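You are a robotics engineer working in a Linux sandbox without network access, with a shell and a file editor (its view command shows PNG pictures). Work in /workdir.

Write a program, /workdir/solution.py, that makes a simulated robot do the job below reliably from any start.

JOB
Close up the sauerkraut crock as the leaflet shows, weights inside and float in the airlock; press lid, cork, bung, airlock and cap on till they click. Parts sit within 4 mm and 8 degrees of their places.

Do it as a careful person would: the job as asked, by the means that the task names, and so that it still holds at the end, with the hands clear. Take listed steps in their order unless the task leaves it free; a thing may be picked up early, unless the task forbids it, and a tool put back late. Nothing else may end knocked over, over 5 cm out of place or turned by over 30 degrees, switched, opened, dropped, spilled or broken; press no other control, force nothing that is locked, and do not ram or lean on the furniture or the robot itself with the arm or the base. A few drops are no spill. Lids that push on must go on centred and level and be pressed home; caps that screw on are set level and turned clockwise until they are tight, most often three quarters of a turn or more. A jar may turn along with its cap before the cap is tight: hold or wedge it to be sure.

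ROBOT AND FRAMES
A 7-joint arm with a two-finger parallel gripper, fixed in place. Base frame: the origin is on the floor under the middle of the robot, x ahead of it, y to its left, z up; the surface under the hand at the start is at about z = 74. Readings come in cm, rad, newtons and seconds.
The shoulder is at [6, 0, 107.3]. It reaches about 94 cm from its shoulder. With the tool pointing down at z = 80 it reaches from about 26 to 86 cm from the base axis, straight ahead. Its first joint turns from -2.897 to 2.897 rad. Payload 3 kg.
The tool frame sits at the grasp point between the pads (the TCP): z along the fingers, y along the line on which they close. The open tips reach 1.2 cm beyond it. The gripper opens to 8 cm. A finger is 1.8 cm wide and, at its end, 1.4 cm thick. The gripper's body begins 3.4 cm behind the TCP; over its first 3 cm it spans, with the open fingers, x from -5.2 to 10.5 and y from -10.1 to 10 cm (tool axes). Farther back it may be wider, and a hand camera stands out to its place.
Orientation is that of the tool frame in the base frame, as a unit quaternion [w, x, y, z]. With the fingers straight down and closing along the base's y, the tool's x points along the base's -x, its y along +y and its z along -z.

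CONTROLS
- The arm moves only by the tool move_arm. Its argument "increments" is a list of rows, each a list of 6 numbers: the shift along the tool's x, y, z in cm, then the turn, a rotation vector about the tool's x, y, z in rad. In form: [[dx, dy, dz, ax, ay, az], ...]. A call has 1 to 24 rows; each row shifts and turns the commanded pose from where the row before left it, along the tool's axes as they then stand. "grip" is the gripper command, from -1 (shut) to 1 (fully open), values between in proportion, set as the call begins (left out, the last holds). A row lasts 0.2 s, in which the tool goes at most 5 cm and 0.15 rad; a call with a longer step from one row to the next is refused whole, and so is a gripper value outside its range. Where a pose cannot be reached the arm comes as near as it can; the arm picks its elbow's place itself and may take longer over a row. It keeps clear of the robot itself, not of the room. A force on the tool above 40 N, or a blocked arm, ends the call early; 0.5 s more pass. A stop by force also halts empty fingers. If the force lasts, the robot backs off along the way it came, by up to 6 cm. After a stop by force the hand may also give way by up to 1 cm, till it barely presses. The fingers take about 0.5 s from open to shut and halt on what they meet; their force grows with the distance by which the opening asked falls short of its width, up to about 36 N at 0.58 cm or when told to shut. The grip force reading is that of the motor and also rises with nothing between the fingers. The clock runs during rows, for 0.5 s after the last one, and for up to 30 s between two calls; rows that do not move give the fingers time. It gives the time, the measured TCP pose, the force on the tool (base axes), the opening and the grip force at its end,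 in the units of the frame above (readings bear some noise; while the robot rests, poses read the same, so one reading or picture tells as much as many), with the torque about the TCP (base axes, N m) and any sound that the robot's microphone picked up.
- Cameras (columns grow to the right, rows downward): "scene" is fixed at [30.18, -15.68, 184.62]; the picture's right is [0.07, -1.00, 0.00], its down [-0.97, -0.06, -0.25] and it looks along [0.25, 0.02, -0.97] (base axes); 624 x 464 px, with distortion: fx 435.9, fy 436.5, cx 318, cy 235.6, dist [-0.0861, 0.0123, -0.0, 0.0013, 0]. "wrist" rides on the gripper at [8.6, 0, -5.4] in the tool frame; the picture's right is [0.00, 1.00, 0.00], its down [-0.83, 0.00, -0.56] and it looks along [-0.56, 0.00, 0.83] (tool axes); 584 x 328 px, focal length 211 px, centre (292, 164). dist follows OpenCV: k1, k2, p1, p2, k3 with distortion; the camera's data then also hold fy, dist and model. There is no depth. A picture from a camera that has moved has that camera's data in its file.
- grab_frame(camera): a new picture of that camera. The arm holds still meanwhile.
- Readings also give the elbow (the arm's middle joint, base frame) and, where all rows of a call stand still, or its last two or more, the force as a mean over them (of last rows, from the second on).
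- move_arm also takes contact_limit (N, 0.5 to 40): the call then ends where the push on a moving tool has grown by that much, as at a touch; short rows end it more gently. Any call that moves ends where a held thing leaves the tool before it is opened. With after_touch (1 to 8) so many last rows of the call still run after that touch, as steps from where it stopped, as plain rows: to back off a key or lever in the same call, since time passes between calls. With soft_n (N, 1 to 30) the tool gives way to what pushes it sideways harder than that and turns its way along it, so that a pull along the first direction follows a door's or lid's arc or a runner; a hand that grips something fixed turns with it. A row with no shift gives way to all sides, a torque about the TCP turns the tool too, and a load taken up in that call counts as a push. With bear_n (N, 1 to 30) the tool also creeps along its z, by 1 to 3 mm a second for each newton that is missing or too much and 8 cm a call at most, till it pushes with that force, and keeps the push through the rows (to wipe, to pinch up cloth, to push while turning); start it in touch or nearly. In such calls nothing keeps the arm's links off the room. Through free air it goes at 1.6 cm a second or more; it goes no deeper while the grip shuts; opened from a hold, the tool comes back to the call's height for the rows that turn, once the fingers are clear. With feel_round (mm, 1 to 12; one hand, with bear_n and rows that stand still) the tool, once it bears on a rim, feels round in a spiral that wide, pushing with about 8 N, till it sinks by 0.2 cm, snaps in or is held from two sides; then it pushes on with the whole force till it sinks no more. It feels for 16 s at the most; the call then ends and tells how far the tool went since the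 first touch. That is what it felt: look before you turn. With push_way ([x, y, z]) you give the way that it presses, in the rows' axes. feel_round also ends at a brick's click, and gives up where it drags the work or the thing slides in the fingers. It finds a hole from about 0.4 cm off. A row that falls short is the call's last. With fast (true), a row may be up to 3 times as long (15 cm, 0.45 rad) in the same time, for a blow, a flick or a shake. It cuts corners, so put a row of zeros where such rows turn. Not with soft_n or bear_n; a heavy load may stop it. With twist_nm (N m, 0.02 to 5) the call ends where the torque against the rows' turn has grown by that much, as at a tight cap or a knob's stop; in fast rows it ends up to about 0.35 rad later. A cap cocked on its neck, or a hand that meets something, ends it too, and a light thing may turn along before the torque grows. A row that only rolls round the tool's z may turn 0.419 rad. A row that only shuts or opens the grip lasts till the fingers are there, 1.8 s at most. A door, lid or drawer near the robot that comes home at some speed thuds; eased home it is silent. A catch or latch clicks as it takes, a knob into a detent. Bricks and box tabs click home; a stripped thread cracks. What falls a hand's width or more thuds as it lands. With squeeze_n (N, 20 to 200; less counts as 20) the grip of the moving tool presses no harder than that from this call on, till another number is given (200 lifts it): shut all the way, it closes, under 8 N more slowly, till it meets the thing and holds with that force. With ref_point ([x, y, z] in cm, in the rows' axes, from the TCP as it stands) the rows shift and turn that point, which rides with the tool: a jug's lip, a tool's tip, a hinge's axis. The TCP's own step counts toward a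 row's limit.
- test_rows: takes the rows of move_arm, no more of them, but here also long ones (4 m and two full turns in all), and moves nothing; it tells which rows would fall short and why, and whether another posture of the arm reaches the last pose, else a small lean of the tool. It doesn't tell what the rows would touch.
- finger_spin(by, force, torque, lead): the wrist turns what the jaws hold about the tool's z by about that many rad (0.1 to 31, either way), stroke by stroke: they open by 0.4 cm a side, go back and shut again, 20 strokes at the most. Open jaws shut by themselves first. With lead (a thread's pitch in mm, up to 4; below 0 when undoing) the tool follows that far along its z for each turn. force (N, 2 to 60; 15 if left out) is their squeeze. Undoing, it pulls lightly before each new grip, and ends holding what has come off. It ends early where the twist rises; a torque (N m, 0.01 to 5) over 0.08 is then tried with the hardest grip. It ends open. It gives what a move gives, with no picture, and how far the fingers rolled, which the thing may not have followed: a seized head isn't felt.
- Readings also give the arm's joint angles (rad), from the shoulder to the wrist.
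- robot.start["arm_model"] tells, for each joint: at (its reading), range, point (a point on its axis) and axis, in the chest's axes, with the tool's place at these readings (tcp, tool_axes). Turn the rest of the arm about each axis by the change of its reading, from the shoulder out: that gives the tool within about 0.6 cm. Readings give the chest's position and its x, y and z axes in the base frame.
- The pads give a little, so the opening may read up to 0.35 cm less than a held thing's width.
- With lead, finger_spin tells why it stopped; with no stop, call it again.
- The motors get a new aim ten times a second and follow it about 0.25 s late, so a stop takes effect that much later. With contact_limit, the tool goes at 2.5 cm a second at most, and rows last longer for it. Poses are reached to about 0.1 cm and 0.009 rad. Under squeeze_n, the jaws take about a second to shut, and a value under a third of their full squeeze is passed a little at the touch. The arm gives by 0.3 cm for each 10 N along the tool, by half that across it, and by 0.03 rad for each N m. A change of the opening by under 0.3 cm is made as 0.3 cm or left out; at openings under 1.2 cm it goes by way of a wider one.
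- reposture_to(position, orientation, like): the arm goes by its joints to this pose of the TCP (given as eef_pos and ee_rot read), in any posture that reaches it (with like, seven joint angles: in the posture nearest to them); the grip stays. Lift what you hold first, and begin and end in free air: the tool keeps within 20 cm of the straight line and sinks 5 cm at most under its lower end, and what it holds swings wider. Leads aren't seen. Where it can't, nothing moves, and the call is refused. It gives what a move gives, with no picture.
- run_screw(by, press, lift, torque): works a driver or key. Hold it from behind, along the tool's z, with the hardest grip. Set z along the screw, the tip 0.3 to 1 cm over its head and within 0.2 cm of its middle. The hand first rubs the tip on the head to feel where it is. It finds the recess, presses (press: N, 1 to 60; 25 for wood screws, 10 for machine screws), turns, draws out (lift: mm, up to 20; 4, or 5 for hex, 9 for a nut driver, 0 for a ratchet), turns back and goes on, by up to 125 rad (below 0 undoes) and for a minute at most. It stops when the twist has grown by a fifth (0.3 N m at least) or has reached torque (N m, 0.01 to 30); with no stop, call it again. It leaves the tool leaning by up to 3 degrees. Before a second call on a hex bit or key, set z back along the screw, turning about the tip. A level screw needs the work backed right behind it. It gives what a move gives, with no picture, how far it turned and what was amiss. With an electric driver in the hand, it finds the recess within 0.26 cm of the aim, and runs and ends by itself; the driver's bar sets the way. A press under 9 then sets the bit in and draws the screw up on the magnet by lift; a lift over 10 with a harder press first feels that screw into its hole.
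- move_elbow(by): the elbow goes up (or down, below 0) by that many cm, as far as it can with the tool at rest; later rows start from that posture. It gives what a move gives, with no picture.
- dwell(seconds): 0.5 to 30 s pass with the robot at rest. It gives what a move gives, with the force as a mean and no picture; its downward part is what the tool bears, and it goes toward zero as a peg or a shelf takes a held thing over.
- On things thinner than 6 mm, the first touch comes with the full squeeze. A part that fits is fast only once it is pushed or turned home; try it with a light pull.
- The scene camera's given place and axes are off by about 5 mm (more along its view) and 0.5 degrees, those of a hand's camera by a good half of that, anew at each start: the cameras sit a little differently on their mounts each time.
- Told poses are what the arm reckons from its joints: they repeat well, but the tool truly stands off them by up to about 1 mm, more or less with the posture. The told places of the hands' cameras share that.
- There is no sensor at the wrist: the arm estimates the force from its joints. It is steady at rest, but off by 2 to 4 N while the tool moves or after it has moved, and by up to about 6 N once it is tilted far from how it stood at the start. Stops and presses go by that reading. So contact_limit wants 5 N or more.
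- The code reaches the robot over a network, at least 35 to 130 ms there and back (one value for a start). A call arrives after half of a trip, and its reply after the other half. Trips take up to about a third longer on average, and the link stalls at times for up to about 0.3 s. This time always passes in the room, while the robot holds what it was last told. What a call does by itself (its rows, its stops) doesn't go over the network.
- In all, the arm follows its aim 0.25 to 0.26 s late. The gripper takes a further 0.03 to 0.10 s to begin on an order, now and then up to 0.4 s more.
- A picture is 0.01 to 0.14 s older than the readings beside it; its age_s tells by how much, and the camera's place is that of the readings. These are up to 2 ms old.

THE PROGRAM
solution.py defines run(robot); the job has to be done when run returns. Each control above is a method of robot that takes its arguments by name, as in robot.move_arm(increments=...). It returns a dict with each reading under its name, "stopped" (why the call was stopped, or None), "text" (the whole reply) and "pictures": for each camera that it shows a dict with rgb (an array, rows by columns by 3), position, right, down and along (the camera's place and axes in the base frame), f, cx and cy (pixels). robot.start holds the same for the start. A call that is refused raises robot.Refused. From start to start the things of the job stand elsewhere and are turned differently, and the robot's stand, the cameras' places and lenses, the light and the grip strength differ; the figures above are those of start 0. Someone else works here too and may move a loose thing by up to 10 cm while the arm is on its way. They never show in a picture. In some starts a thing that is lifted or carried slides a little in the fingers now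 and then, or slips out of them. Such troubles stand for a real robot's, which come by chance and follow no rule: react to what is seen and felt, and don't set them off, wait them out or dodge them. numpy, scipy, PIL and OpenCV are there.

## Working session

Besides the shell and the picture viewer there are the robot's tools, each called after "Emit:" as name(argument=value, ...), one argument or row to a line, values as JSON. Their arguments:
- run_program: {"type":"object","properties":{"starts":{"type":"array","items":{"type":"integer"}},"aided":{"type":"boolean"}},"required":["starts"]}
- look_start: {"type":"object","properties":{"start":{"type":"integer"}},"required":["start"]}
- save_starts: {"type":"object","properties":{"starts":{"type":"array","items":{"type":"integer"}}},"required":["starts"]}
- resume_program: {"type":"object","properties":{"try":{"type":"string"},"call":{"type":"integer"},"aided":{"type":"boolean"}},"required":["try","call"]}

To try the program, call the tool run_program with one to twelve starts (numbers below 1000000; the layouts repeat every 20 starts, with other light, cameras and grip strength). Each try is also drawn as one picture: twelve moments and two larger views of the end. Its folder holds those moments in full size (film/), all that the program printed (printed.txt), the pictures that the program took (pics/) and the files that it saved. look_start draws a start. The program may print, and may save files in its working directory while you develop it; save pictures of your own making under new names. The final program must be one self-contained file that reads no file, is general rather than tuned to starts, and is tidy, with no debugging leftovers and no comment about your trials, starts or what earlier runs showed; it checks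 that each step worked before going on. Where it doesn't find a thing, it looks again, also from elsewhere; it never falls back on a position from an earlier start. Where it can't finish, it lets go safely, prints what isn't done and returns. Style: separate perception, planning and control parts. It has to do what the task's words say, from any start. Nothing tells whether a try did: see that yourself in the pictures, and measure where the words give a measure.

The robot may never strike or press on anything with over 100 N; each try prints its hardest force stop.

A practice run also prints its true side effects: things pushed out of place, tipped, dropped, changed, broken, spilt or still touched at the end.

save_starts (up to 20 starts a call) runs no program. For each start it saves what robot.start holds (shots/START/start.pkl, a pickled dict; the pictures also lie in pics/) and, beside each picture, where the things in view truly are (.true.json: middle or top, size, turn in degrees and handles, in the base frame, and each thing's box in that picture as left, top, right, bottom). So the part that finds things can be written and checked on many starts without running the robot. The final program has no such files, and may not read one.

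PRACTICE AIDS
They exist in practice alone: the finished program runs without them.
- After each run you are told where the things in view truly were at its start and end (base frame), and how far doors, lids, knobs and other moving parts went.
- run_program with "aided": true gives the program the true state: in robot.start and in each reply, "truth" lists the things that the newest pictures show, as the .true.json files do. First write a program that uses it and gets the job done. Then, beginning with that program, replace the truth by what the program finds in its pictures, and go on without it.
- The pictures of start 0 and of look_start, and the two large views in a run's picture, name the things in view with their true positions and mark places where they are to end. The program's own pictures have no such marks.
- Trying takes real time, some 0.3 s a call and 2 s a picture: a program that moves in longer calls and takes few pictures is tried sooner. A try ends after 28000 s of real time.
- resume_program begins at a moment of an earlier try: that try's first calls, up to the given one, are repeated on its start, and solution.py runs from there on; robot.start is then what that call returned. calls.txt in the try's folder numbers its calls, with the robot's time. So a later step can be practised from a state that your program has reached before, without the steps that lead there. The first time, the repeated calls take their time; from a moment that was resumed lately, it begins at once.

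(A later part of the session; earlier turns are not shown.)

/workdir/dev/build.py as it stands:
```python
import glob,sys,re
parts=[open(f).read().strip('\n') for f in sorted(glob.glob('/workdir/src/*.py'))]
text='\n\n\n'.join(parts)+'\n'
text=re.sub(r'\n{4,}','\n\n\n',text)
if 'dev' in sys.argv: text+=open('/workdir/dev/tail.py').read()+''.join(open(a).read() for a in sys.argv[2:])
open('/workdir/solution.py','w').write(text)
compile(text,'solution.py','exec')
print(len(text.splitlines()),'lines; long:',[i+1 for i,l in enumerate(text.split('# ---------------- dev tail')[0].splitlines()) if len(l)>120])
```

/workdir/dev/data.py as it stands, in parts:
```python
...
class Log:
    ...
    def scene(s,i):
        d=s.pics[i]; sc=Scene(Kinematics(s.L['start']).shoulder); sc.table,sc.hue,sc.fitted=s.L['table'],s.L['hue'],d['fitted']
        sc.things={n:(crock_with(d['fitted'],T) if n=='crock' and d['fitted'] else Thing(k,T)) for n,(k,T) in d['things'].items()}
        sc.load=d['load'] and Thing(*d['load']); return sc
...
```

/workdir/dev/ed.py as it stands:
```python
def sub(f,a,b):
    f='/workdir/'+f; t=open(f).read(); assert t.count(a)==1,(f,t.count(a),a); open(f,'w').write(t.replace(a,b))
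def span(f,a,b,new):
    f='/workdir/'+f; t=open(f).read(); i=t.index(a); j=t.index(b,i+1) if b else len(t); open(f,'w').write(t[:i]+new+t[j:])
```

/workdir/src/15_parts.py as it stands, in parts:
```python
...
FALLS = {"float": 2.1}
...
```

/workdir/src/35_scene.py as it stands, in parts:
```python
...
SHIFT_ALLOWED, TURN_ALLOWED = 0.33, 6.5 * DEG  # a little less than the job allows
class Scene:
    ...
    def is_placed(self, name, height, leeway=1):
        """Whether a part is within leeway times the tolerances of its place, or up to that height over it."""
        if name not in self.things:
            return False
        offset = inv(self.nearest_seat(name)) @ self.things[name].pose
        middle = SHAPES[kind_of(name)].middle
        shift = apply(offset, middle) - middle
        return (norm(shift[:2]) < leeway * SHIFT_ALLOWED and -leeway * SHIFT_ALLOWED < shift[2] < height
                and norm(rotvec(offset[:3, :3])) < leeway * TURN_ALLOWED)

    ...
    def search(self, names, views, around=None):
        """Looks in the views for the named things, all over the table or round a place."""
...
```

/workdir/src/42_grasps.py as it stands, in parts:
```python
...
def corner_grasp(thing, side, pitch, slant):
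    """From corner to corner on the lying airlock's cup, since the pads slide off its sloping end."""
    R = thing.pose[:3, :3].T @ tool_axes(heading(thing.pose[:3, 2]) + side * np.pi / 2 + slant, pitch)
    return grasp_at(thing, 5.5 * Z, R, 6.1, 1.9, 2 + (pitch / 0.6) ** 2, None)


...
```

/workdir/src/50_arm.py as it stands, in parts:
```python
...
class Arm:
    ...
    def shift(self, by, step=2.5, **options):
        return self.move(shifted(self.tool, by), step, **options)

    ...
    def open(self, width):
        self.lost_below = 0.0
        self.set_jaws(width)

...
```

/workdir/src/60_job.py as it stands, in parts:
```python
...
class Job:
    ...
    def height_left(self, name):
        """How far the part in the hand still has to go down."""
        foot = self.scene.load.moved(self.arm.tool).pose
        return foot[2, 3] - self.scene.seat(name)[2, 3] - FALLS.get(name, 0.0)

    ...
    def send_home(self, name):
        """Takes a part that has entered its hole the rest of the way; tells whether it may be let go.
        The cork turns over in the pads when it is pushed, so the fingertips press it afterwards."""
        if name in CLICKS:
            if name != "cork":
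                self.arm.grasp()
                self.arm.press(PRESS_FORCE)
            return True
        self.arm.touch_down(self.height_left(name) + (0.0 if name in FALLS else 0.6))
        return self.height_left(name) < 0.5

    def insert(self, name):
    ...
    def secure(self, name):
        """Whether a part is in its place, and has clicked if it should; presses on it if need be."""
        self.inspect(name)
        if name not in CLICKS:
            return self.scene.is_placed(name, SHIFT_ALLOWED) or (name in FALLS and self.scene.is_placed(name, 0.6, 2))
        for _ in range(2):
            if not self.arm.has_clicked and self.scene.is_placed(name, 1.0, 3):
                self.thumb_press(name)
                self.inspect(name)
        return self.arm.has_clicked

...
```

```bash
cd /workdir/dev; for s in 1 21 15 19; do echo == $s; f=../runs/029_start$s/trace.txt; grep -h -A1 "squeeze_n\|< picks\|leant\|Setback" $f | grep "grip\|picks\|leant\|Setback" | awk '{$2="";print}' | cut -c1-100 | uniq | head -9; done; echo; ./tr 026_start16 0 260 | grep -v 'hand_over\|locate crock True' | sed -n '/fit first weight/,$p' | head -70 | cut -c1-150
```

```text
== 1
34  < picks airlock (4s) []
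46  < picks airlock (5s) []
58  < picks airlock (7s) [6.9 6.9 7.83]
58  < picks airlock (0s) [0.22 0.23 0.27]
67  . move 1 {'grip': -1.0, 'squeeze_n': 20} p [54.65 70.81 75.8 ] F [ 0. 0. -1.] w 5.94
68  . move 1 {'grip': 0.41} p [54.65 70.8 75.8 ] F [-0. 0. -1.] w 5.94
== 21
34  < picks airlock (4s) []
46  < picks airlock (5s) []
58  < picks airlock (6s) [9.2 9.62 9.62]
70  < picks airlock (7s) [4.46 4.8 5.07]
70  < picks airlock (0s) [0.19 0.2 0.29]
79  . move 1 {'grip': -1.0, 'squeeze_n': 20} p [52.78 70.25 75.84] F [ 0. 1. -1.] w 5.95
80  . move 1 {'grip': 0.41} p [52.78 70.25 75.84] F [-0. 1. -1.] w 5.95
== 15
34  < picks airlock (0s) [3.99 4.14]
34  < picks airlock (0s) [0.22 0.54 0.57]
43  . move 1 {'grip': -1.0, 'squeeze_n': 20} p [66.32 59.61 75.76] F [1. 0. 0.] w 5.94
44  . move 1 {'grip': 0.41} p [66.32 59.61 75.76] F [1. 0. 0.] w 5.94
== 19
26  < picks airlock (10s) [4.31 4.33 4.33]
26  < picks airlock (0s) [0.19 0.19 0.3 ]
36  . move 1 {'grip': -1.0, 'squeeze_n': 20} p [66.27 -0.8 75.85] F [ 1. 0. -0.] w 5.93
37  . move 1 {'grip': 0.41} p [66.28 -0.8 75.85] F [ 1. 0. -0.] w 5.93

59 > fit first weight
62 < locate first weight True err [0.02 0.09 0. ] tilt 0.0/0 yaw 39/39.0 sup [0.34] n [193]
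62 < direct_pick first weight 1.0 [0. -90.]
62 > take first weight
68 < locate first weight True err [-0.1 0.18 0. ] tilt 0.0/0 yaw 39/39.0 sup [0.35 0.48] n [195, 371]
74 > insert first weight
74 > line_up first weight
76 < follow_load None held [-3.18 0.01 2.71] err [-0.11 0.2 0.1 ] tilt 2.6/0 yaw 39/39.0 sup 0.46
81 < follow_load None held [-3.19 0. 2.73] err [-0.16 0.13 0.15] tilt 0.2/2 yaw 75/75.0 sup 0.54
84 < follow_load None held [-3.22 0.01 2.68] err [-0.13 0.09 0.2 ] tilt 0.7/2 yaw 75/75.0 sup 0.56
84 < line_up first weight 1.3089969389957492 left 6.02
84 > feel_for_hole first weight
86 < note_touch [-0.04 0.05 3.54] rim 5.10 True
86 > send_home first weight
87 . move 24 {'contact_limit': 7} p [61.78 -9.28 84.01] F [-0. 0. -1.] w 1.19 TOUCH 
88 . move 8 {'contact_limit': 7} p [61.73 -9.36 84.01] F [2. 1. -0.] w 1.19 TOUCH a 
94 > line_up first weight
96 < follow_load None held [-3.25 0.02 2.64] err [-0.06 0.13 0.1 ] tilt 7.2/3 yaw 12/12.0 sup 0.44
100 < follow_load None held [-3.25 -0. 2.64] err [-0.01 0.21 0.09] tilt 0.7/4 yaw -0/-1.0 sup 0.51
103 < follow_load None held [-3.25 -0. 2.66] err [-0.04 0.11 0.14] tilt 0.3/4 yaw 0/0.0 sup 0.46
103 < line_up first weight 1.7763568394002505e-15 left 5.88
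103 > feel_for_hole first weight
105 < note_touch [0.03 0.04 3.58] rim 5.10 True
105 > send_home first weight
106 . move 24 {'contact_limit': 7} p [64.8 -7.05 84.1 ] F [0. 1. -1.] w 1.19 TOUCH 
107 . move 8 {'contact_limit': 7} p [64.76 -7.01 84.1 ] F [2. -0. -2.] w 1.19 TOUCH a 
112 > line_up first weight
114 < follow_load None held [-3.25 0.01 2.67] err [-0.03 0.15 0.08] tilt 6.8/3 yaw 12/12.0 sup 0.44
118 < follow_load None held [-3.28 -0. 2.61] err [-0.09 0.13 0.13] tilt 0.4/4 yaw -0/0.0 sup 0.51
121 < follow_load None held [-3.27 -0. 2.64] err [-0.03 0.15 0.14] tilt 0.1/4 yaw -0/0.0 sup 0.46
121 < line_up first weight 1.7763568394002505e-15 left 5.88
121 > feel_for_hole first weight
123 < note_touch [0.08 -0.07 3.58] rim 5.10 True
123 > send_home first weight
124 . move 24 {'contact_limit': 7} p [64.79 -7.18 84.05] F [1. -0. -3.] w 1.19 TOUCH 
125 . move 8 {'contact_limit': 7} p [64.72 -7.1 84.1 ] F [-0. -1. -1.] w 1.19 TOUCH a 
130 !! Setback it doesn't go in
130 !! Setback it doesn't go in
130 > recover first weight
131 > lay_down first weight
134 . move 16 {'contact_limit': 7} p [46.05 -36.2 77.2 ] F [-0. 2. -2.] w 1.19 TOUCH 
135 . move 5 {'contact_limit': 7} p [46.05 -36.21 77.18] F [0. 1. -1.] w 1.19 TOUCH a 
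135 > let_go first weight
138 > fit first weight
141 < locate first weight True err [0.01 0.08 0. ] tilt 0.0/0 yaw -21/-21.0 sup [0.38] n [192]
141 < direct_pick first weight 0.7 [0. -90.]
141 > take first weight
146 < locate first weight True err [0.03 0.21 0. ] tilt 0.0/0 yaw -21/-21.0 sup [0.35 0.5 ] n [194, 371]
152 > insert first weight
152 > line_up first weight
154 < follow_load None held [-3.09 -0. 3.15] err [0.06 0.14 -0.16] tilt 0.1/0 yaw -21/-21.0 sup 0.39
159 < follow_load None held [-3.11 0.01 3.17] err [-0.08 0.16 -0.16] tilt 0.2/0 yaw 15/15.0 sup 0.41
162 < follow_load None held [-3.12 0.01 2.95] err [-0.07 0.12 0.04] tilt 0.8/0 yaw 15/15.0 sup 0.47
162 < line_up first weight 0.26179938779915135 left 6.17
162 > feel_for_hole first weight
164 < note_touch [-0. 0. 3.52] rim 5.10 True
164 > send_home first weight
165 . move 24 {'contact_limit': 7} p [63.9 -7.11 83.96] F [2. -2. 0.] w 1.19 TOUCH 
166 . move 7 {'contact_limit': 7} p [63.9 -7.12 83.98] F [0. -1. -1.] w 1.19 TOUCH a 
166 < insert first weight None left 0.38
166 > let_go first weight
169 > secure first weight
169 > inspect first weight
172 < locate_on_seat first weight True err [-0.07 0.11 0.09] tilt 0.6/0 yaw 15/15.0 off [0.03 0.02 0.35] sup [0.6] n [233]
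172 < secure first weight False 
175 < locate first weight True err [-0.12 0.15 0.09] tilt 0.6/0 yaw 15/15.0 sup [0.56] n [192]
175 < direct_pick first weight 1.6 [0. -90.]
175 > take first weight
180 < locate first weight True err [-0.12 0.21 0.09] tilt 0.6/0 yaw 16/15.0 sup [0.58 0.55] n [192, 190]
186 > insert first weight
```

```bash
cd /workdir/dev; ./tr 026_start16 0 420 | grep 'locate crock\|on_seat\|< insert\|> fit' | cut -c1-130 | head -40; for f in ../runs/02[56]*/trace.txt; do echo $(basename $(dirname $f)) $(grep -o 'locate crock True.* err \[[^]]*\]' $f | sed 's/.*err//; s/[][]//g' | awk '{printf "%.2f ",$3}' | awk '{m=0;for(i=1;i<=NF;i++){if($i*$i>m*m)m=$i}; print "maxz",m}') $(grep '< insert \(plate\|first\|second\)' $f | grep -o 'left.*' | cut -c5- | head -3); done
```

```text
23 > fit plate
45 < locate crock True err [-0.11 0.08 -0.14] tilt 0.0/0 yaw 0/-91.0 sup [0.77] n [331]
48 < locate crock True err [-0.07 0.06 -0.23] tilt 0.0/0 yaw 0/-91.0 sup [0.79] n [368]
53 < insert plate None left -0.00
59 < locate crock True err [-0.1 0.06 -0.26] tilt 0.0/0 yaw 0/-91.0 sup [0.75] n [475]
59 < locate_on_seat plate True err [-0.06 0.05 -0.27] tilt 0.2/0 yaw 15/-63.0 off [0.04 -0.01 -0. ] sup [0.77] n [239]
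59 > fit first weight
81 < locate crock True err [-0.07 0.07 -0.28] tilt 0.0/0 yaw 0/-91.0 sup [0.67] n [349]
84 < locate crock True err [-0.07 0.03 -0.29] tilt 0.0/0 yaw 0/-91.0 sup [0.67] n [393]
94 < locate crock True err [-0.07 0.02 -0.29] tilt 0.0/0 yaw 0/-91.0 sup [0.79] n [448]
100 < locate crock True err [-0.09 0.04 -0.28] tilt 0.0/0 yaw 0/-91.0 sup [0.73] n [350]
103 < locate crock True err [-0.11 0.04 -0.26] tilt 0.0/0 yaw 0/-91.0 sup [0.71] n [405]
112 < locate crock True err [-0.11 0.02 -0.27] tilt 0.0/0 yaw 0/-91.0 sup [0.79] n [449]
118 < locate crock True err [-0.1 0.02 -0.28] tilt 0.0/0 yaw 0/-91.0 sup [0.71] n [347]
121 < locate crock True err [-0.11 0.03 -0.25] tilt 0.0/0 yaw 0/-91.0 sup [0.72] n [403]
130 < locate crock True err [-0.09 0.02 -0.27] tilt 0.0/0 yaw 0/-91.0 sup [0.78] n [450]
138 > fit first weight
159 < locate crock True err [-0.1 0.03 -0.3 ] tilt 0.0/0 yaw 0/-91.0 sup [0.73] n [350]
162 < locate crock True err [-0.1 0.04 -0.3 ] tilt 0.0/0 yaw 0/-91.0 sup [0.71] n [381]
166 < insert first weight None left 0.38
172 < locate crock True err [-0.06 0.09 -0.28] tilt 0.0/0 yaw 0/-91.0 sup [0.81] n [408]
172 < locate_on_seat first weight True err [-0.07 0.11 0.09] tilt 0.6/0 yaw 15/15.0 off [0.03 0.02 0.35] sup [0.6] n [233]
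192 < locate crock True err [-0.11 0.03 -0.29] tilt 0.0/0 yaw 0/-91.0 sup [0.74] n [346]
195 < locate crock True err [-0.11 0.02 -0.28] tilt 0.0/0 yaw 0/-91.0 sup [0.73] n [403]
204 < locate crock True err [-0.1 0.02 -0.3 ] tilt 0.0/0 yaw 0/-91.0 sup [0.79] n [449]
210 < locate crock True err [-0.1 0.01 -0.3 ] tilt 0.0/0 yaw 0/-91.0 sup [0.7] n [347]
213 < locate crock True err [-0.07 0.02 -0.27] tilt 0.0/0 yaw 0/-91.0 sup [0.72] n [400]
222 < locate crock True err [-0.1 0.02 -0.27] tilt 0.0/0 yaw 0/-91.0 sup [0.79] n [450]
228 < locate crock True err [-0.11 0.04 -0.29] tilt 0.0/0 yaw 0/-91.0 sup [0.71] n [345]
231 < locate crock True err [-0.11 0.04 -0.26] tilt 0.0/0 yaw 0/-91.0 sup [0.72] n [404]
240 < locate crock True err [-0.09 0.04 -0.27] tilt 0.0/0 yaw 0/-91.0 sup [0.78] n [450]
248 > fit first weight
269 < locate crock True err [-0.1 0.03 -0.28] tilt 0.0/0 yaw 0/-91.0 sup [0.71] n [359]
272 < locate crock True err [-0.08 0.04 -0.27] tilt 0.0/0 yaw 0/-91.0 sup [0.71] n [394]
281 < locate crock True err [-0.11 0.02 -0.28] tilt 0.0/0 yaw 0/-91.0 sup [0.79] n [448]
287 < locate crock True err [-0.09 0.05 -0.29] tilt 0.0/0 yaw 0/-91.0 sup [0.71] n [352]
290 < locate crock True err [-0.06 0.04 -0.28] tilt 0.0/0 yaw 0/-91.0 sup [0.69] n [395]
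299 < locate crock True err [-0.08 0.02 -0.28] tilt 0.0/0 yaw 0/-91.0 sup [0.78] n [450]
305 < locate crock True err [-0.12 0.03 -0.31] tilt 0.0/0 yaw 0/-91.0 sup [0.71] n [353]
308 < locate crock True err [-0.09 0.02 -0.3 ] tilt 0.0/0 yaw 0/-91.0 sup [0.69] n [396]
025_start0 -0.02 0.33 0.25
025_start1 -0.05 0.09 0.16
025_start10 0.04 0.23 0.06
025_start11 0.05 0.04 0.23
025_start12 0.05 0.23 0.16
025_start4 -0.00 0.24 0.18
025_start6 0.03 0.12 0.07
025_start7 -0.02 0.01 0.25
025_start8 0.01 0.18 0.21
025_start9 0.04 0.16 0.05
026_start1 -0.03 0.09 0.16
026_start11 0.03 0.02 0.14
026_start13 0.02 0.12 0.23
026_start14 -0.02 0.04 0.03
026_start15 -0.01 0.06 0.11
026_start16 -0.00 0.38 0.48
026_start17 0.00 0.12 0.08
026_start18 -0.04 0.10 0.11
026_start19 0.09 0.32 0.09
026_start3 -0.01 0.04 0.07
```

```bash
cd /workdir/dev; cat > z1.py <<'EOF'
import re,glob,sys,numpy as np
for pre in sys.argv[1:]:
 for f in sorted(glob.glob(f'/workdir/runs/{pre}*/trace.txt')):
    out=[];c=l=None
    for ln in open(f):
        m=re.search(r'err \[([^]]*)\]',ln); e=np.array(m[1].split(),float) if m else None
        if 'locate crock True' in ln and e is not None: c=e
        if '< follow_load' in ln and e is not None: l=e
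        m=re.search(r'> feel_for_hole (.*)',ln)
        if m and c is not None: out.append(f"{m[1].split()[-1][:2]} {10*c[2]:.0f}/{10*l[2]:.0f}:{10*np.hypot(*(l-c)[:2]):.0f}")
    print(f[14:-10],' '.join(out[:11]))
EOF
python z1.py 025 026
```

```text
025_start0 
025_start1 
025_start10 
025_start11 
025_start12 
025_start4 
025_start6 
025_start7 
025_start8 
025_start9 
026_start1 
026_start11 
026_start13 
026_start14 
026_start15 
026_start16 
026_start17 
026_start18 
026_start19 
026_start3 
```

```bash
cd /workdir/dev; grep -m2 "locate crock" ../runs/026_start3/trace.txt; sed -i "s/if 'locate crock True' in ln/if re.search(r'locate crock .*True',ln)/" z1.py; python z1.py 025 026
```

```text
  50   73.6       < locate crock (0s) True at [64.87 -4.63 80.02] err [-0.03  0.07  0.02] tilt 0.0/0 yaw -0/-103.0 sup [0.77] n [307]
  53   76.0       < locate crock (0s) True at [64.87 -4.65 80.03] err [-0.03  0.05  0.03] tilt 0.0/0 yaw -0/-103.0 sup [0.78] n [360]
025_start0 pl -1/-1:1 we -1/0:1 we -1/1:2 we -2/-1:1 li -2/-1:1 co -1/-0:2 bu -1/0:1 ai -1/1:1 fl -1/-0:1 ca -1/-1:0
025_start1 pl -0/-0:0 we -0/0:0 we -1/0:1 li -1/-0:0 co -1/1:1 bu -0/0:1
025_start10 pl -1/-0:0 we -1/1:1 we -0/-0:0 li -1/-0:0 co -1/1:1 bu -1/0:1 ai -1/-0:1 fl -1/1:1 ca -1/-1:0
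025_start11 pl -0/-0:0 we -0/0:1 we -1/0:1 li -1/-0:1 co -0/1:0
025_start12 pl -0/-1:1 we -1/1:0 we -1/-1:0 li -1/-1:1 co -2/1:1 bu -0/0:1 ai -1/-1:1 fl -1/-0:1 ca -0/-1:1
025_start4 pl -1/-1:0 we -2/0:1 we -1/-1:0 li -1/-1:2 co -1/-0:1 bu -1/0:1 ai -1/0:1 fl -1/-0:1 ca -1/-1:1
025_start6 pl -1/-1:0 we -1/-1:1 we -1/0:1 li -1/-0:1 co -1/-0:1 bu -1/-0:1 ai -1/1:0 fl -1/0:1 ca -0/-0:0
025_start7 pl -1/-1:1 we -1/-0:1 we -1/1:0 li -2/-1:0 co -1/-0:1 bu -1/-0:1 ai -1/0:1 fl -1/0:0 ca -1/-1:1
025_start8 pl -2/-2:1 we -3/-1:1 we -2/-1:1 li -3/-2:1 co -2/-1:1 bu -2/-1:0 ai -2/-1:1 fl -2/-0:2 ca -2/-2:2
025_start9 pl -1/-0:0 we -1/-0:1 we -1/-1:0 li -1/-0:0 co -1/0:1 bu -1/-0:0 ai -1/0:1 fl -1/1:1 ca -1/-1:0
026_start1 pl -0/-0:1 we -0/0:1 we -1/0:1 li -1/-0:1 co -0/1:1 bu -0/0:0
026_start11 pl -0/-0:0 we -0/-1:1 we -1/1:1 li -1/-1:1 co -0/0:0 bu -0/0:1
026_start13 pl -1/-1:1 we -2/-0:1 we -2/1:1 li -1/-2:0 co -0/0:1 bu -1/0:0 ai -2/0:1 fl -1/-1:1 ca -1/-1:1
026_start14 pl -1/-0:1 we -1/-1:1 we -1/0:1 li -1/-1:0 co -1/-0:0 bu -1/0:1 ai -1/1:0 fl -1/-1:1 ca -0/-1:1
026_start15 pl -1/-1:1 we -2/-1:1 we -2/-1:1 li -2/-1:0 co -2/-1:1 bu -1/-0:1
026_start16 pl -2/-2:1 we -3/2:1 we -3/1:1 we -2/1:1 we -3/0:1 we -3/2:1 we -3/2:2 we -3/1:1 we -3/1:1 we -3/2:1 we -3/-0:1
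026_start17 pl -1/-0:1 we -1/0:1 we -1/-0:1 li -2/-0:1 co -1/0:1 bu -1/-0:1 ai -1/-0:1 fl -0/-0:0 ca -0/-0:1
026_start18 pl -1/-2:1 we -1/-0:0 we -1/-0:0 li -1/-1:1 co -1/0:0 bu -1/0:1 ai -1/0:1 fl -1/-1:1 ca -1/-0:1
026_start19 pl -1/-1:1 we -1/1:1 we -1/-0:1 li -1/-0:0 co -1/0:1 bu -1/0:0 ai -1/1:0 fl -1/1:2 ca -1/-1:0
026_start3 pl 0/0:1 we 0/1:1 we -0/-0:1 li -0/0:0 co 1/1:2 bu -0/-0:2 ai 0/1:2 fl 0/0:2 ca 0/-0:2
```

```bash
cd /workdir; cat > /tmp/e.py <<'EOF'
import sys; sys.path.insert(0,'/workdir/dev')
from ed import *
sub('src/42_grasps.py','R, 6.1, 1.9,','R, 6.0, 2.0,')
sub('src/35_scene.py','''        """Whether a part is within leeway times the tolerances of its place, or up to that height over it."""''','''        """Whether a part is within leeway times the tolerances of its place, and within that height of it."""''')
sub('src/35_scene.py','and -leeway * SHIFT_ALLOWED < shift[2] < height','and abs(shift[2]) < height')
sub('src/60_job.py','return self.height_left(name) < 0.5','return self.height_left(name) < 0.9')
sub('src/60_job.py','return self.scene.is_placed(name, SHIFT_ALLOWED) or (name in FALLS and self.scene.is_placed(name, 0.6, 2))','return self.scene.is_placed(name, 0.7, 1 + (name in FALLS))')
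EOF
python /tmp/e.py; python dev/build.py dev
```

```text
2123 lines; long: []
```

Emit:
run_program(
  starts=[21,31,35,36,25,22,20,29,28,27],
  aided=true,
)

```text
start 21: the program ran to its end; ended at 705 s after 464 calls; force stops 0; side effects: none; picture: runs/030_start21/film.png
truly, at the start (base frame, cm): sauerkraut crock middle [46.3, 53.5, 80.0], turned -45.0 degrees; cabbage plate middle [40.7, 34.9, 76.1], turned 125.0 degrees; crock weight middle [65.3, 22.3, 75.6], turned -64.0 degrees; crock weight middle [63.4, 43.6, 75.6], turned -67.0 degrees; airlock float middle [14.7, 45.1, 75.5], turned 94.0 degrees; crock lid middle [27.5, 47.5, 75.8], turned 135.0 degrees; cork middle [1.8, 69.2, 74.9], turned -88.0 degrees; rubber bung middle [3.9, 57.4, 75.5], turned 133.0 degrees; airlock middle [58.3, 71.1, 75.8], turned 32.0 degrees; airlock cap middle [11.0, 83.9, 74.6], turned -19.0 degrees
truly, at the end (base frame, cm): sauerkraut crock middle [46.3, 53.5, 80.0], turned -45.0 degrees; crock lid middle [46.3, 53.5, 87.0], turned 165.0 degrees; cork middle [41.6, 54.8, 88.4], turned 134.0 degrees; airlock cap middle [46.3, 53.5, 96.3], turned -57.0 degrees
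The crock is closed.
calls 464 pics 74 clock 704.8

start 31: the program ran to its end; ended at 733 s after 496 calls; force stops 1, the hardest at 40 N; side effects: none; picture: runs/030_start31/film.png
truly, at the start (base frame, cm): sauerkraut crock middle [67.5, -2.7, 80.0], turned 4.0 degrees; cabbage plate middle [46.8, -24.8, 76.1], turned -46.0 degrees; crock weight middle [71.6, -45.0, 75.6], turned 143.0 degrees; crock weight middle [73.3, -22.4, 75.6], turned 43.0 degrees; airlock float middle [60.6, 8.9, 75.5], turned -63.0 degrees; crock lid middle [74.8, 18.9, 75.8], turned -24.0 degrees; cork middle [46.8, 8.9, 74.9], turned 62.0 degrees; rubber bung middle [67.1, 50.6, 75.5], turned 57.0 degrees; airlock middle [89.3, 26.1, 75.8], turned 0.0 degrees; airlock cap middle [52.6, 27.4, 74.6], turned -75.0 degrees
truly, at the end (base frame, cm): sauerkraut crock middle [67.5, -2.7, 80.0], turned 4.0 degrees; crock lid middle [67.5, -2.7, 87.0], turned -118.0 degrees; cork middle [65.2, -7.0, 88.4], turned -157.0 degrees; airlock cap middle [67.5, -2.7, 96.3], turned -120.0 degrees; leaflet middle [93.8, -16.0, 87.3], turned -87.0 degrees
The second weight: it slipped out of the fingers.
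The airlock: it slipped out of the fingers.
The airlock: it slipped out of the fingers.
The cap: it has moved.
The crock is closed.
calls 496 pics 84 clock 733.4

start 35: the program ran to its end; ended at 632 s after 439 calls; force stops 1, the hardest at 41 N; side effects: none; picture: runs/030_start35/film.png
truly, at the start (base frame, cm): sauerkraut crock middle [58.7, 37.5, 80.0], turned -45.0 degrees; cabbage plate middle [67.7, 22.8, 76.1], turned 27.0 degrees; crock weight middle [74.5, 7.3, 75.6], turned 18.0 degrees; crock weight middle [78.8, 37.4, 75.6], turned 145.0 degrees; airlock float middle [18.7, 45.5, 75.5], turned -141.0 degrees; crock lid middle [44.9, 52.7, 75.8], turned -152.0 degrees; cork middle [22.6, 65.0, 74.9], turned -130.0 degrees; rubber bung middle [25.2, 53.7, 75.5], turned 119.0 degrees; airlock middle [66.4, 58.0, 75.8], turned 2.0 degrees; airlock cap middle [32.9, 61.5, 74.6], turned 98.0 degrees; airlock stand middle [39.6, 69.3, 75.3], turned -45.0 degrees
truly, at the end (base frame, cm): sauerkraut crock middle [60.3, 32.1, 80.0], turned -27.0 degrees; cabbage plate middle [66.9, 46.5, 76.1], turned -116.0 degrees; crock weight middle [57.2, 33.3, 82.0], turned 69.0 degrees; crock weight middle [63.6, 30.7, 82.0], turned -110.0 degrees; crock lid middle [55.6, 32.1, 87.8], turned -145.0 degrees; cork middle [22.6, 65.0, 74.9], turned -130.0 degrees; rubber bung middle [25.2, 53.7, 75.5], turned 119.0 degrees; airlock middle [58.6, 11.9, 75.8], turned 107.0 degrees; airlock cap middle [32.9, 61.5, 74.6], turned 98.0 degrees
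The plate: it slipped out of the fingers.
The lid: it slipped out of the fingers.
Stopped: the lid is nowhere to be seen. Not fitted: lid, cork, bung, airlock, float, cap.
calls 439 pics 77 clock 631.6

start 36: the program ran to its end; ended at 543 s after 383 calls; force stops 0; side effects: none; picture: runs/030_start36/film.png
truly, at the start (base frame, cm): sauerkraut crock middle [64.8, -10.2, 80.0], turned -91.0 degrees; cabbage plate middle [57.0, -27.9, 76.1], turned -79.0 degrees; crock weight middle [63.3, -45.8, 75.6], turned 39.0 degrees; crock weight middle [72.8, -31.6, 75.6], turned -75.0 degrees; airlock float middle [64.4, 37.8, 75.5], turned -76.0 degrees; crock lid middle [71.3, 7.6, 75.8], turned 2.0 degrees; cork middle [57.1, 6.4, 74.9], turned 178.0 degrees; rubber bung middle [58.9, 33.1, 75.5], turned -103.0 degrees; airlock middle [83.9, 19.7, 75.8], turned 87.0 degrees; airlock cap middle [43.0, 5.5, 74.6], turned -144.0 degrees; airlock stand middle [72.0, 26.0, 75.3], turned -90.0 degrees
truly, at the end (base frame, cm): sauerkraut crock middle [64.8, -10.2, 80.0], turned -91.0 degrees; airlock float middle [64.8, -10.3, 94.1], turned -106.0 degrees; crock lid middle [64.8, -10.2, 87.0], turned -120.0 degrees; cork middle [62.3, -14.4, 88.4], turned 120.0 degrees; rubber bung middle [64.8, -10.2, 88.8], turned -150.0 degrees; airlock middle [64.8, -10.2, 92.5], turned -66.0 degrees; airlock cap middle [64.8, -10.2, 96.3], turned -159.0 degrees; leaflet middle [92.5, -31.3, 87.3], turned -83.0 degrees
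The cork: it slipped out of the fingers.
The crock is closed.
calls 383 pics 65 clock 543.0

start 25: the program ran to its end; ended at 540 s after 389 calls; force stops 0; side effects: none; picture: runs/030_start25/film.png
truly, at the start (base frame, cm): sauerkraut crock middle [56.2, -3.6, 80.0], turned -90.0 degrees; cabbage plate middle [51.9, -26.6, 76.1], turned 76.0 degrees; crock weight middle [60.0, -43.1, 75.6], turned -152.0 degrees; crock weight middle [70.8, -17.9, 75.6], turned 84.0 degrees; airlock float middle [63.4, 32.2, 75.5], turned 156.0 degrees; crock lid middle [59.9, 17.6, 75.8], turned -92.0 degrees; cork middle [45.9, 37.3, 74.9], turned 175.0 degrees; rubber bung middle [46.4, 21.2, 75.5], turned 66.0 degrees; airlock middle [74.9, 3.5, 75.8], turned 26.0 degrees; airlock cap middle [72.6, 46.6, 74.6], turned 28.0 degrees
truly, at the end (base frame, cm): crock lid middle [56.2, -3.6, 87.0], turned -120.0 degrees; cork middle [53.8, -7.8, 88.4], turned -80.0 degrees; airlock cap middle [56.2, -3.6, 96.3], turned -3.0 degrees
The first weight: it slipped out of the fingers.
The crock is closed.
calls 389 pics 69 clock 540.0

start 22: the program ran to its end; ended at 612 s after 416 calls; force stops 0; side effects: none; picture: runs/030_start22/film.png
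truly, at the start (base frame, cm): sauerkraut crock middle [56.5, -5.4, 80.0], turned 98.0 degrees; cabbage plate middle [49.0, -26.0, 76.1], turned -153.0 degrees; crock weight middle [69.5, -35.2, 75.6], turned -38.0 degrees; crock weight middle [75.5, -12.1, 75.6], turned 107.0 degrees; airlock float middle [75.0, 24.6, 75.5], turned 104.0 degrees; crock lid middle [60.8, 14.4, 75.8], turned -163.0 degrees; cork middle [62.4, 32.0, 74.9], turned -156.0 degrees; rubber bung middle [74.4, 9.3, 75.5], turned 70.0 degrees; airlock middle [57.3, 40.9, 75.8], turned -72.0 degrees; airlock cap middle [46.3, 18.9, 74.6], turned 32.0 degrees
truly, at the end (base frame, cm): sauerkraut crock middle [56.5, -5.4, 80.0], turned 98.0 degrees; crock lid middle [56.5, -5.4, 87.0], turned 180.0 degrees; cork middle [51.6, -5.4, 88.4], turned 122.0 degrees; airlock middle [56.5, -5.4, 92.5], turned 35.0 degrees; airlock cap middle [56.5, -5.4, 96.3], turned -24.0 degrees
The cap: it slipped out of the fingers.
The crock is closed.
calls 416 pics 69 clock 611.9

start 20: the program ran to its end; ended at 594 s after 406 calls; force stops 0; side effects: none; picture: runs/030_start20/film.png
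truly, at the start (base frame, cm): sauerkraut crock middle [44.9, -11.8, 80.0], turned -174.0 degrees; cabbage plate middle [66.7, -22.7, 76.1], turned -179.0 degrees; crock weight middle [53.0, -42.1, 75.6], turned 24.0 degrees; crock weight middle [84.9, -1.8, 75.6], turned -61.0 degrees; airlock float middle [63.8, 32.9, 75.5], turned 179.0 degrees; crock lid middle [66.4, 7.0, 75.8], turned -91.0 degrees; cork middle [78.4, 15.8, 74.9], turned -17.0 degrees; rubber bung middle [54.0, 11.8, 75.5], turned 134.0 degrees; airlock middle [91.8, 13.9, 75.8], turned 124.0 degrees; airlock cap middle [44.5, 10.3, 74.6], turned 118.0 degrees
truly, at the end (base frame, cm): crock lid middle [44.9, -11.8, 87.0], turned -150.0 degrees; cork middle [40.6, -14.2, 88.4], turned -103.0 degrees; airlock cap middle [44.9, -11.8, 96.3], turned 88.0 degrees
The first weight: the fingers missed it.
The crock is closed.
calls 406 pics 68 clock 593.7

start 29: the program ran to its end; ended at 523 s after 372 calls; force stops 1, the hardest at 40 N; side effects: none; picture: runs/030_start29/film.png
truly, at the start (base frame, cm): sauerkraut crock middle [59.9, -6.8, 80.0], turned -99.0 degrees; cabbage plate middle [52.9, -29.0, 76.1], turned -98.0 degrees; crock weight middle [67.5, -50.5, 75.6], turned 115.0 degrees; crock weight middle [71.6, -25.8, 75.6], turned -169.0 degrees; airlock float middle [75.2, -4.9, 75.5], turned 116.0 degrees; crock lid middle [55.4, 16.5, 75.8], turned -47.0 degrees; cork middle [70.7, 18.7, 74.9], turned -55.0 degrees; rubber bung middle [84.1, 17.2, 75.5], turned -38.0 degrees; airlock middle [42.2, 35.6, 75.8], turned 146.0 degrees; airlock cap middle [75.6, 10.0, 74.6], turned -124.0 degrees
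truly, at the end (base frame, cm): sauerkraut crock middle [59.9, -6.8, 80.0], turned -99.0 degrees; crock lid middle [59.9, -6.8, 87.0], turned -119.0 degrees; cork middle [57.5, -11.1, 88.4], turned -72.0 degrees; rubber bung middle [59.9, -6.8, 88.8], turned -66.0 degrees; airlock middle [59.9, -6.8, 92.5], turned -157.0 degrees; airlock cap middle [59.9, -6.8, 96.3], turned -137.0 degrees; leaflet middle [91.0, -18.2, 87.3], turned -87.0 degrees
The crock is closed.
calls 372 pics 63 clock 522.7

start 28: the program ran to its end; ended at 510 s after 363 calls; force stops 0; side effects: none; picture: runs/030_start28/film.png
truly, at the start (base frame, cm): sauerkraut crock middle [71.2, -8.3, 80.0], turned 11.0 degrees; cabbage plate middle [67.9, -33.1, 76.1], turned 156.0 degrees; crock weight middle [54.0, -53.1, 75.6], turned -14.0 degrees; crock weight middle [48.7, -15.4, 75.6], turned 96.0 degrees; airlock float middle [58.9, -7.4, 75.5], turned 76.0 degrees; crock lid middle [65.9, 11.5, 75.8], turned -99.0 degrees; cork middle [56.4, 28.8, 74.9], turned -1.0 degrees; rubber bung middle [35.7, 15.9, 75.5], turned -165.0 degrees; airlock middle [49.1, 16.1, 75.8], turned 20.0 degrees; airlock cap middle [40.6, 0.8, 74.6], turned 42.0 degrees
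truly, at the end (base frame, cm): sauerkraut crock middle [71.2, -8.3, 80.0], turned 11.0 degrees; crock lid middle [71.2, -8.3, 87.0], turned -120.0 degrees; cork middle [68.8, -12.6, 88.4], turned -138.0 degrees; rubber bung middle [71.2, -8.3, 88.8], turned -89.0 degrees; airlock middle [71.2, -8.3, 92.5], turned -142.0 degrees; airlock cap middle [71.2, -8.3, 96.3], turned 27.0 degrees; leaflet middle [93.0, -33.1, 87.3], turned -86.0 degrees
The crock is closed.
calls 363 pics 62 clock 509.6

start 27: the program ran to its end; ended at 563 s after 376 calls; force stops 0; side effects: none; picture: runs/030_start27/film.png
truly, at the start (base frame, cm): sauerkraut crock middle [70.4, 10.7, 80.0], turned 89.0 degrees; cabbage plate middle [47.9, -11.6, 76.1], turned 96.0 degrees; crock weight middle [56.9, -34.8, 75.6], turned -61.0 degrees; crock weight middle [72.5, -14.8, 75.6], turned -129.0 degrees; airlock float middle [53.5, 43.4, 75.5], turned -61.0 degrees; crock lid middle [44.6, 22.0, 75.8], turned 102.0 degrees; cork middle [49.5, 0.7, 74.9], turned -46.0 degrees; rubber bung middle [63.7, 38.1, 75.5], turned -122.0 degrees; airlock middle [74.3, 42.6, 78.0], turned 84.0 degrees; airlock cap middle [74.7, 24.2, 74.6], turned 113.0 degrees
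truly, at the end (base frame, cm): sauerkraut crock middle [70.4, 10.7, 80.0], turned 89.0 degrees; crock lid middle [70.4, 10.7, 87.0], turned 120.0 degrees; cork middle [68.0, 14.9, 88.4], turned 162.0 degrees; rubber bung middle [70.4, 10.7, 88.8], turned -152.0 degrees; airlock middle [70.4, 10.7, 92.5], turned 54.0 degrees; airlock cap middle [70.4, 10.7, 96.3], turned 97.0 degrees; airlock stand middle [76.9, 38.6, 75.3], turned -63.0 degrees
The crock is closed.
calls 376 pics 64 clock 562.4
```

```bash
cd /workdir/dev; python chk.py 030 | cut -c1-170; ./tr 030_start35 28 330 | grep -v 'hand_over\|direct_pick\|> insert\|> line_up\|> secure' | uniq | cut -c1-160 | head -90
```

```text
030 s20 ok  al0 bg0 ck0 cp0 fl1 lid0 pl1 w10 w2-1 dyaw 1.0 snaps 5 pecks co4 ca2 thumb 1 park 0
030 s21 ok  al0 bg0 ck-0 cp0 fl0 lid0 pl0 w1-0 w2-0 dyaw 0.0 snaps 5 pecks ai3 thumb 1 park 1
030 s22 ok  al0 bg0 ck-0 cp0 fl0 lid0 pl0 w1-0 w2-0 dyaw 0.0 snaps 5 pecks co6 thumb 1 park 0
030 s25 ok  al0 bg0 ck-1 cp0 fl1 lid0 pl0 w1-2 w21 dyaw 0.0 snaps 5 pecks  thumb 1 park 0
030 s27 ok  al0 bg0 ck-1 cp0 fl0 lid0 pl1 w1-0 w2-0 dyaw 0.0 snaps 5 pecks ai5 thumb 1 park 0
030 s28 BAD ['fl'] al0 bg0 ck0 cp0 fl4 lid0 pl1 w10 w2-2 dyaw -1.0 snaps 5 pecks  thumb 1 park 0
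030 s29 ok  al0 bg0 ck0 cp0 fl1 lid0 pl0 w12 w21 dyaw -1.0 snaps 5 pecks co4 thumb 1 park 0
030 s31 ok  al0 bg0 ck-0 cp0 fl2 lid0 pl1 w11 w22 dyaw -2.0 snaps 5 pecks  thumb 1 park 3
030 s35 BAD ['pl', 'fl', 'lid', 'ck', 'bg', 'al', 'cp', 'w1', 'w2'] al203/-167t90 bg412/-133 ck451/-135t85 cp402/-217 fl437/-186 lid47/8 pl158/-64t146 w12/-5 w25/-5 dyaw 
030 s36 ok  al0 bg0 ck-0 cp0 fl1 lid0 pl1 w1-0 w2-1 dyaw 0.0 snaps 5 pecks  thumb 1 park 1
29 < search 
 crock err [0. -0.02 0. ] tilt 0.0/0 yaw -0/-45.0
 lid err [-0.04 -0.05 0. ] tilt 0.0/0 yaw -152/-152.0
 plate err [-0.03 0. 0. ] tilt 0.0/0 yaw -0/27.0
 stand at [39.61 69.28 75.3 ]
 first weight err [0.03 -0.01 0. ] tilt 0.0/0 yaw 18/18.0
 second weight err [-0.06 0.01 0. ] tilt 0.0/0 yaw 145/145.0
 airlock err [0.03 0.04 0. ] tilt 90.0/90 yaw 92/2.0
 cap err [0.01 -0.06 0.05] tilt 0.0/0 yaw 0/98.0
 bung err [0.07 0.05 -0.05] tilt 0.0/0 yaw -0/119.0
 float err [0.05 -0.03 0. ] tilt 0.0/0 yaw 0/-141.0
 cork err [-0.05 0. 0.03] tilt 85.0/85 yaw 52/-130.0
29 > fit plate
29 > size_up plate
32 < locate plate True err [-0.06 -0.03 0. ] tilt 0.0/0 yaw 0/27.0 sup [0.78] n [206]
32 > take plate
37 < locate plate True err [-0.07 0.02 0. ] tilt 0.0/0 yaw -0/27.0 sup [0.77 0.8 ] n [206, 349]
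45 < follow_load None held [-0.03 0.01 3.27] err [-0.01 0.04 -0.1 ] tilt 0.7/0 yaw -0/27.0 sup 0.80
49 < follow_load None held [-0.05 0.03 3.33] err [-2.33 0.15 -0.07] tilt 0.6/77 yaw 15/74.0 sup -0.05
49 < locate crock False err [4.4 -2.82 0. ] tilt 0.0/0 yaw -0/-37.0 sup [-0.02] n [306]
53 < locate crock False err [4.5 -2.82 0. ] tilt 0.0/0 yaw -0/-37.0 sup [-0.06] n [264]
56 < locate crock False err [4.5 -2.82 0. ] tilt 0.0/0 yaw -0/-37.0 sup [-0.03] n [303]
56 < locate crock True err [0.02 0.05 -0.07] tilt 0.0/0 yaw -0/-37.0 sup [0.6] n [264]
56 < trace_crock True
58 < follow_load None held [0.02 0.05 3.3 ] err [-1.77 1.41 1.03] tilt 24.9/53 yaw -17/26.0 sup 0.00
59 . repo 0 p [54.58 37.09 93.31] F [-4. 5. -2.] w 0.0 STOP thing left the tool; the commanded pose is ['heard: thud']
59 !! Setback it slipped out of the fingers
59 > recover plate
60 > inspect plate
63 < locate crock True err [0. -0.03 -0.09] tilt 0.0/0 yaw -0/-37.0 sup [0.73] n [471]
63 < locate_on_seat plate True err [-12.76 -6.12 6.67] tilt 0.3/146 yaw 10/-115.0 off [-0.17 0.1 0.36] sup [0.57] n [242]
64 > fit plate
64 > inspect plate
67 < locate crock True err [0.03 -0.03 -0.13] tilt 0.0/0 yaw -0/-37.0 sup [0.72] n [402]
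67 < locate_on_seat plate True err [-12.63 -6.11 6.75] tilt 1.9/146 yaw 10/-115.0 off [-0.03 0.06 0.48] sup [0.68] n [206]
67 < secure plate True 
67 > fit first weight
67 > size_up first weight
70 < locate first weight True err [0.06 -0.02 0. ] tilt 0.0/0 yaw 17/18.0 sup [0.41] n [193]
70 > take first weight
75 < locate first weight True err [0.02 0.04 0. ] tilt 0.0/0 yaw 18/18.0 sup [0.39 0.48] n [194, 368]
83 < follow_load None held [-3.08 -0.02 3.18] err [-0.01 -0. 0.14] tilt 1.3/1 yaw 17/17.0 sup 0.46
88 < follow_load None held [-2.98 -0. 3.77] err [0.07 -0.02 -0. ] tilt 2.3/5 yaw 60/60.0 sup 0.57
88 < locate crock True err [0. -0.08 -0.12] tilt 0.0/0 yaw -0/-37.0 sup [0.74] n [365]
91 < follow_load None held [-2.96 0.03 3.8 ] err [0.06 0.02 -0.02] tilt 0.8/3 yaw 61/60.0 sup 0.52
91 < locate crock True err [0.01 -0.05 -0.12] tilt 0.0/0 yaw -0/-37.0 sup [0.71] n [406]
91 < line_up first weight 1.0471975511966 left 5.87
91 > feel_for_hole first weight
93 < note_touch [-0.06 0.03 3.53] rim 5.10 True
93 > send_home first weight
95 < insert first weight None left -0.29
95 > let_go first weight
98 > inspect first weight
101 < locate crock True err [-0. -0.05 -0.12] tilt 0.0/0 yaw -0/-37.0 sup [0.76] n [402]
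101 < locate_on_seat first weight True err [0.02 0.04 0.05] tilt 0.9/0 yaw 59/60.0 off [-0.1 0.13 -0.38] sup [0.67] n [255]
101 < secure first weight True 
101 > fit second weight
101 > size_up second weight
107 < locate second weight True err [0.02 0.09 0. ] tilt 0.0/0 yaw 145/145.0 sup [0.36] n [194]
107 > take second weight
113 < locate second weight True err [-0.01 0.05 0. ] tilt 0.0/0 yaw 145/145.0 sup [0.29 0.61] n [194, 375]
121 < follow_load None held [-2.43 0.01 3.71] err [0.03 -0.04 -0.04] tilt 0.3/0 yaw 145/145.0 sup 0.49
127 < follow_load None held [-2.24 0.01 4.29] err [-0. 0.05 -0.02] tilt 2.3/3 yaw -120/-120.0 sup 0.60
127 < locate crock True err [0.01 -0.01 -0.11] tilt 0.0/0 yaw 60/-37.0 sup [0.56] n [353]
130 < follow_load None held [-2.2 -0.02 4.35] err [0.04 0.03 -0.04] tilt 0.9/0 yaw -121/-121.0 sup 0.56
130 < locate crock True err [0.02 -0.03 -0.12] tilt 0.0/0 yaw 59/-37.0 sup [0.56] n [381]
130 < line_up second weight 0.0 left 5.82
130 > feel_for_hole second weight
132 < note_touch [0.06 0.05 3.58] rim 5.10 True
132 > send_home second weight
134 . move 4 {'contact_limit': 7} p [57.07 38.76 84.04] F [-3. -0. 4.] w 1.17 TOUCH a 
135 < insert second weight None left -0.35
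135 > let_go second weight
138 > inspect second weight
141 < locate crock True err [0. -0.03 -0.16] tilt 0.0/0 yaw 59/-37.0 sup [0.67] n [508]
141 < locate_on_seat second weight True err [0.14 0.08 0.03] tilt 0.3/0 yaw -120/-120.0 off [0.23 -0.01 -0.29] sup [0.61] n [223]
141 < secure second weight True 
141 > clear_way airlock
141 > size_up airlock
144 < locate airlock True err [0.01 0.06 0. ] tilt 90.0/90 yaw 92/2.0 sup [0.68] n [103]
144 > park airlock
144 > take airlock
150 < locate airlock True err [0.03 0.07 0. ] tilt 90.0/90 yaw 92/2.0 sup [0.69 0.78] n [103, 196]
157 > lay_down airlock
164 . move 16 {'contact_limit': 7} p [57.36 10.86 75.68] F [-2. 0. 1.] w 5.97 TOUCH 
165 . move 2 {'contact_limit': 7} p [57.36 10.84 75.68] F [-2. 0. 1.] w 5.97 TOUCH a 
165 > let_go airlock
168 > fit lid
168 > size_up lid
171 < locate lid True err [-0. -0.02 0. ] tilt 0.0/0 yaw -152/-152.0 sup [0.87] n [298]
```

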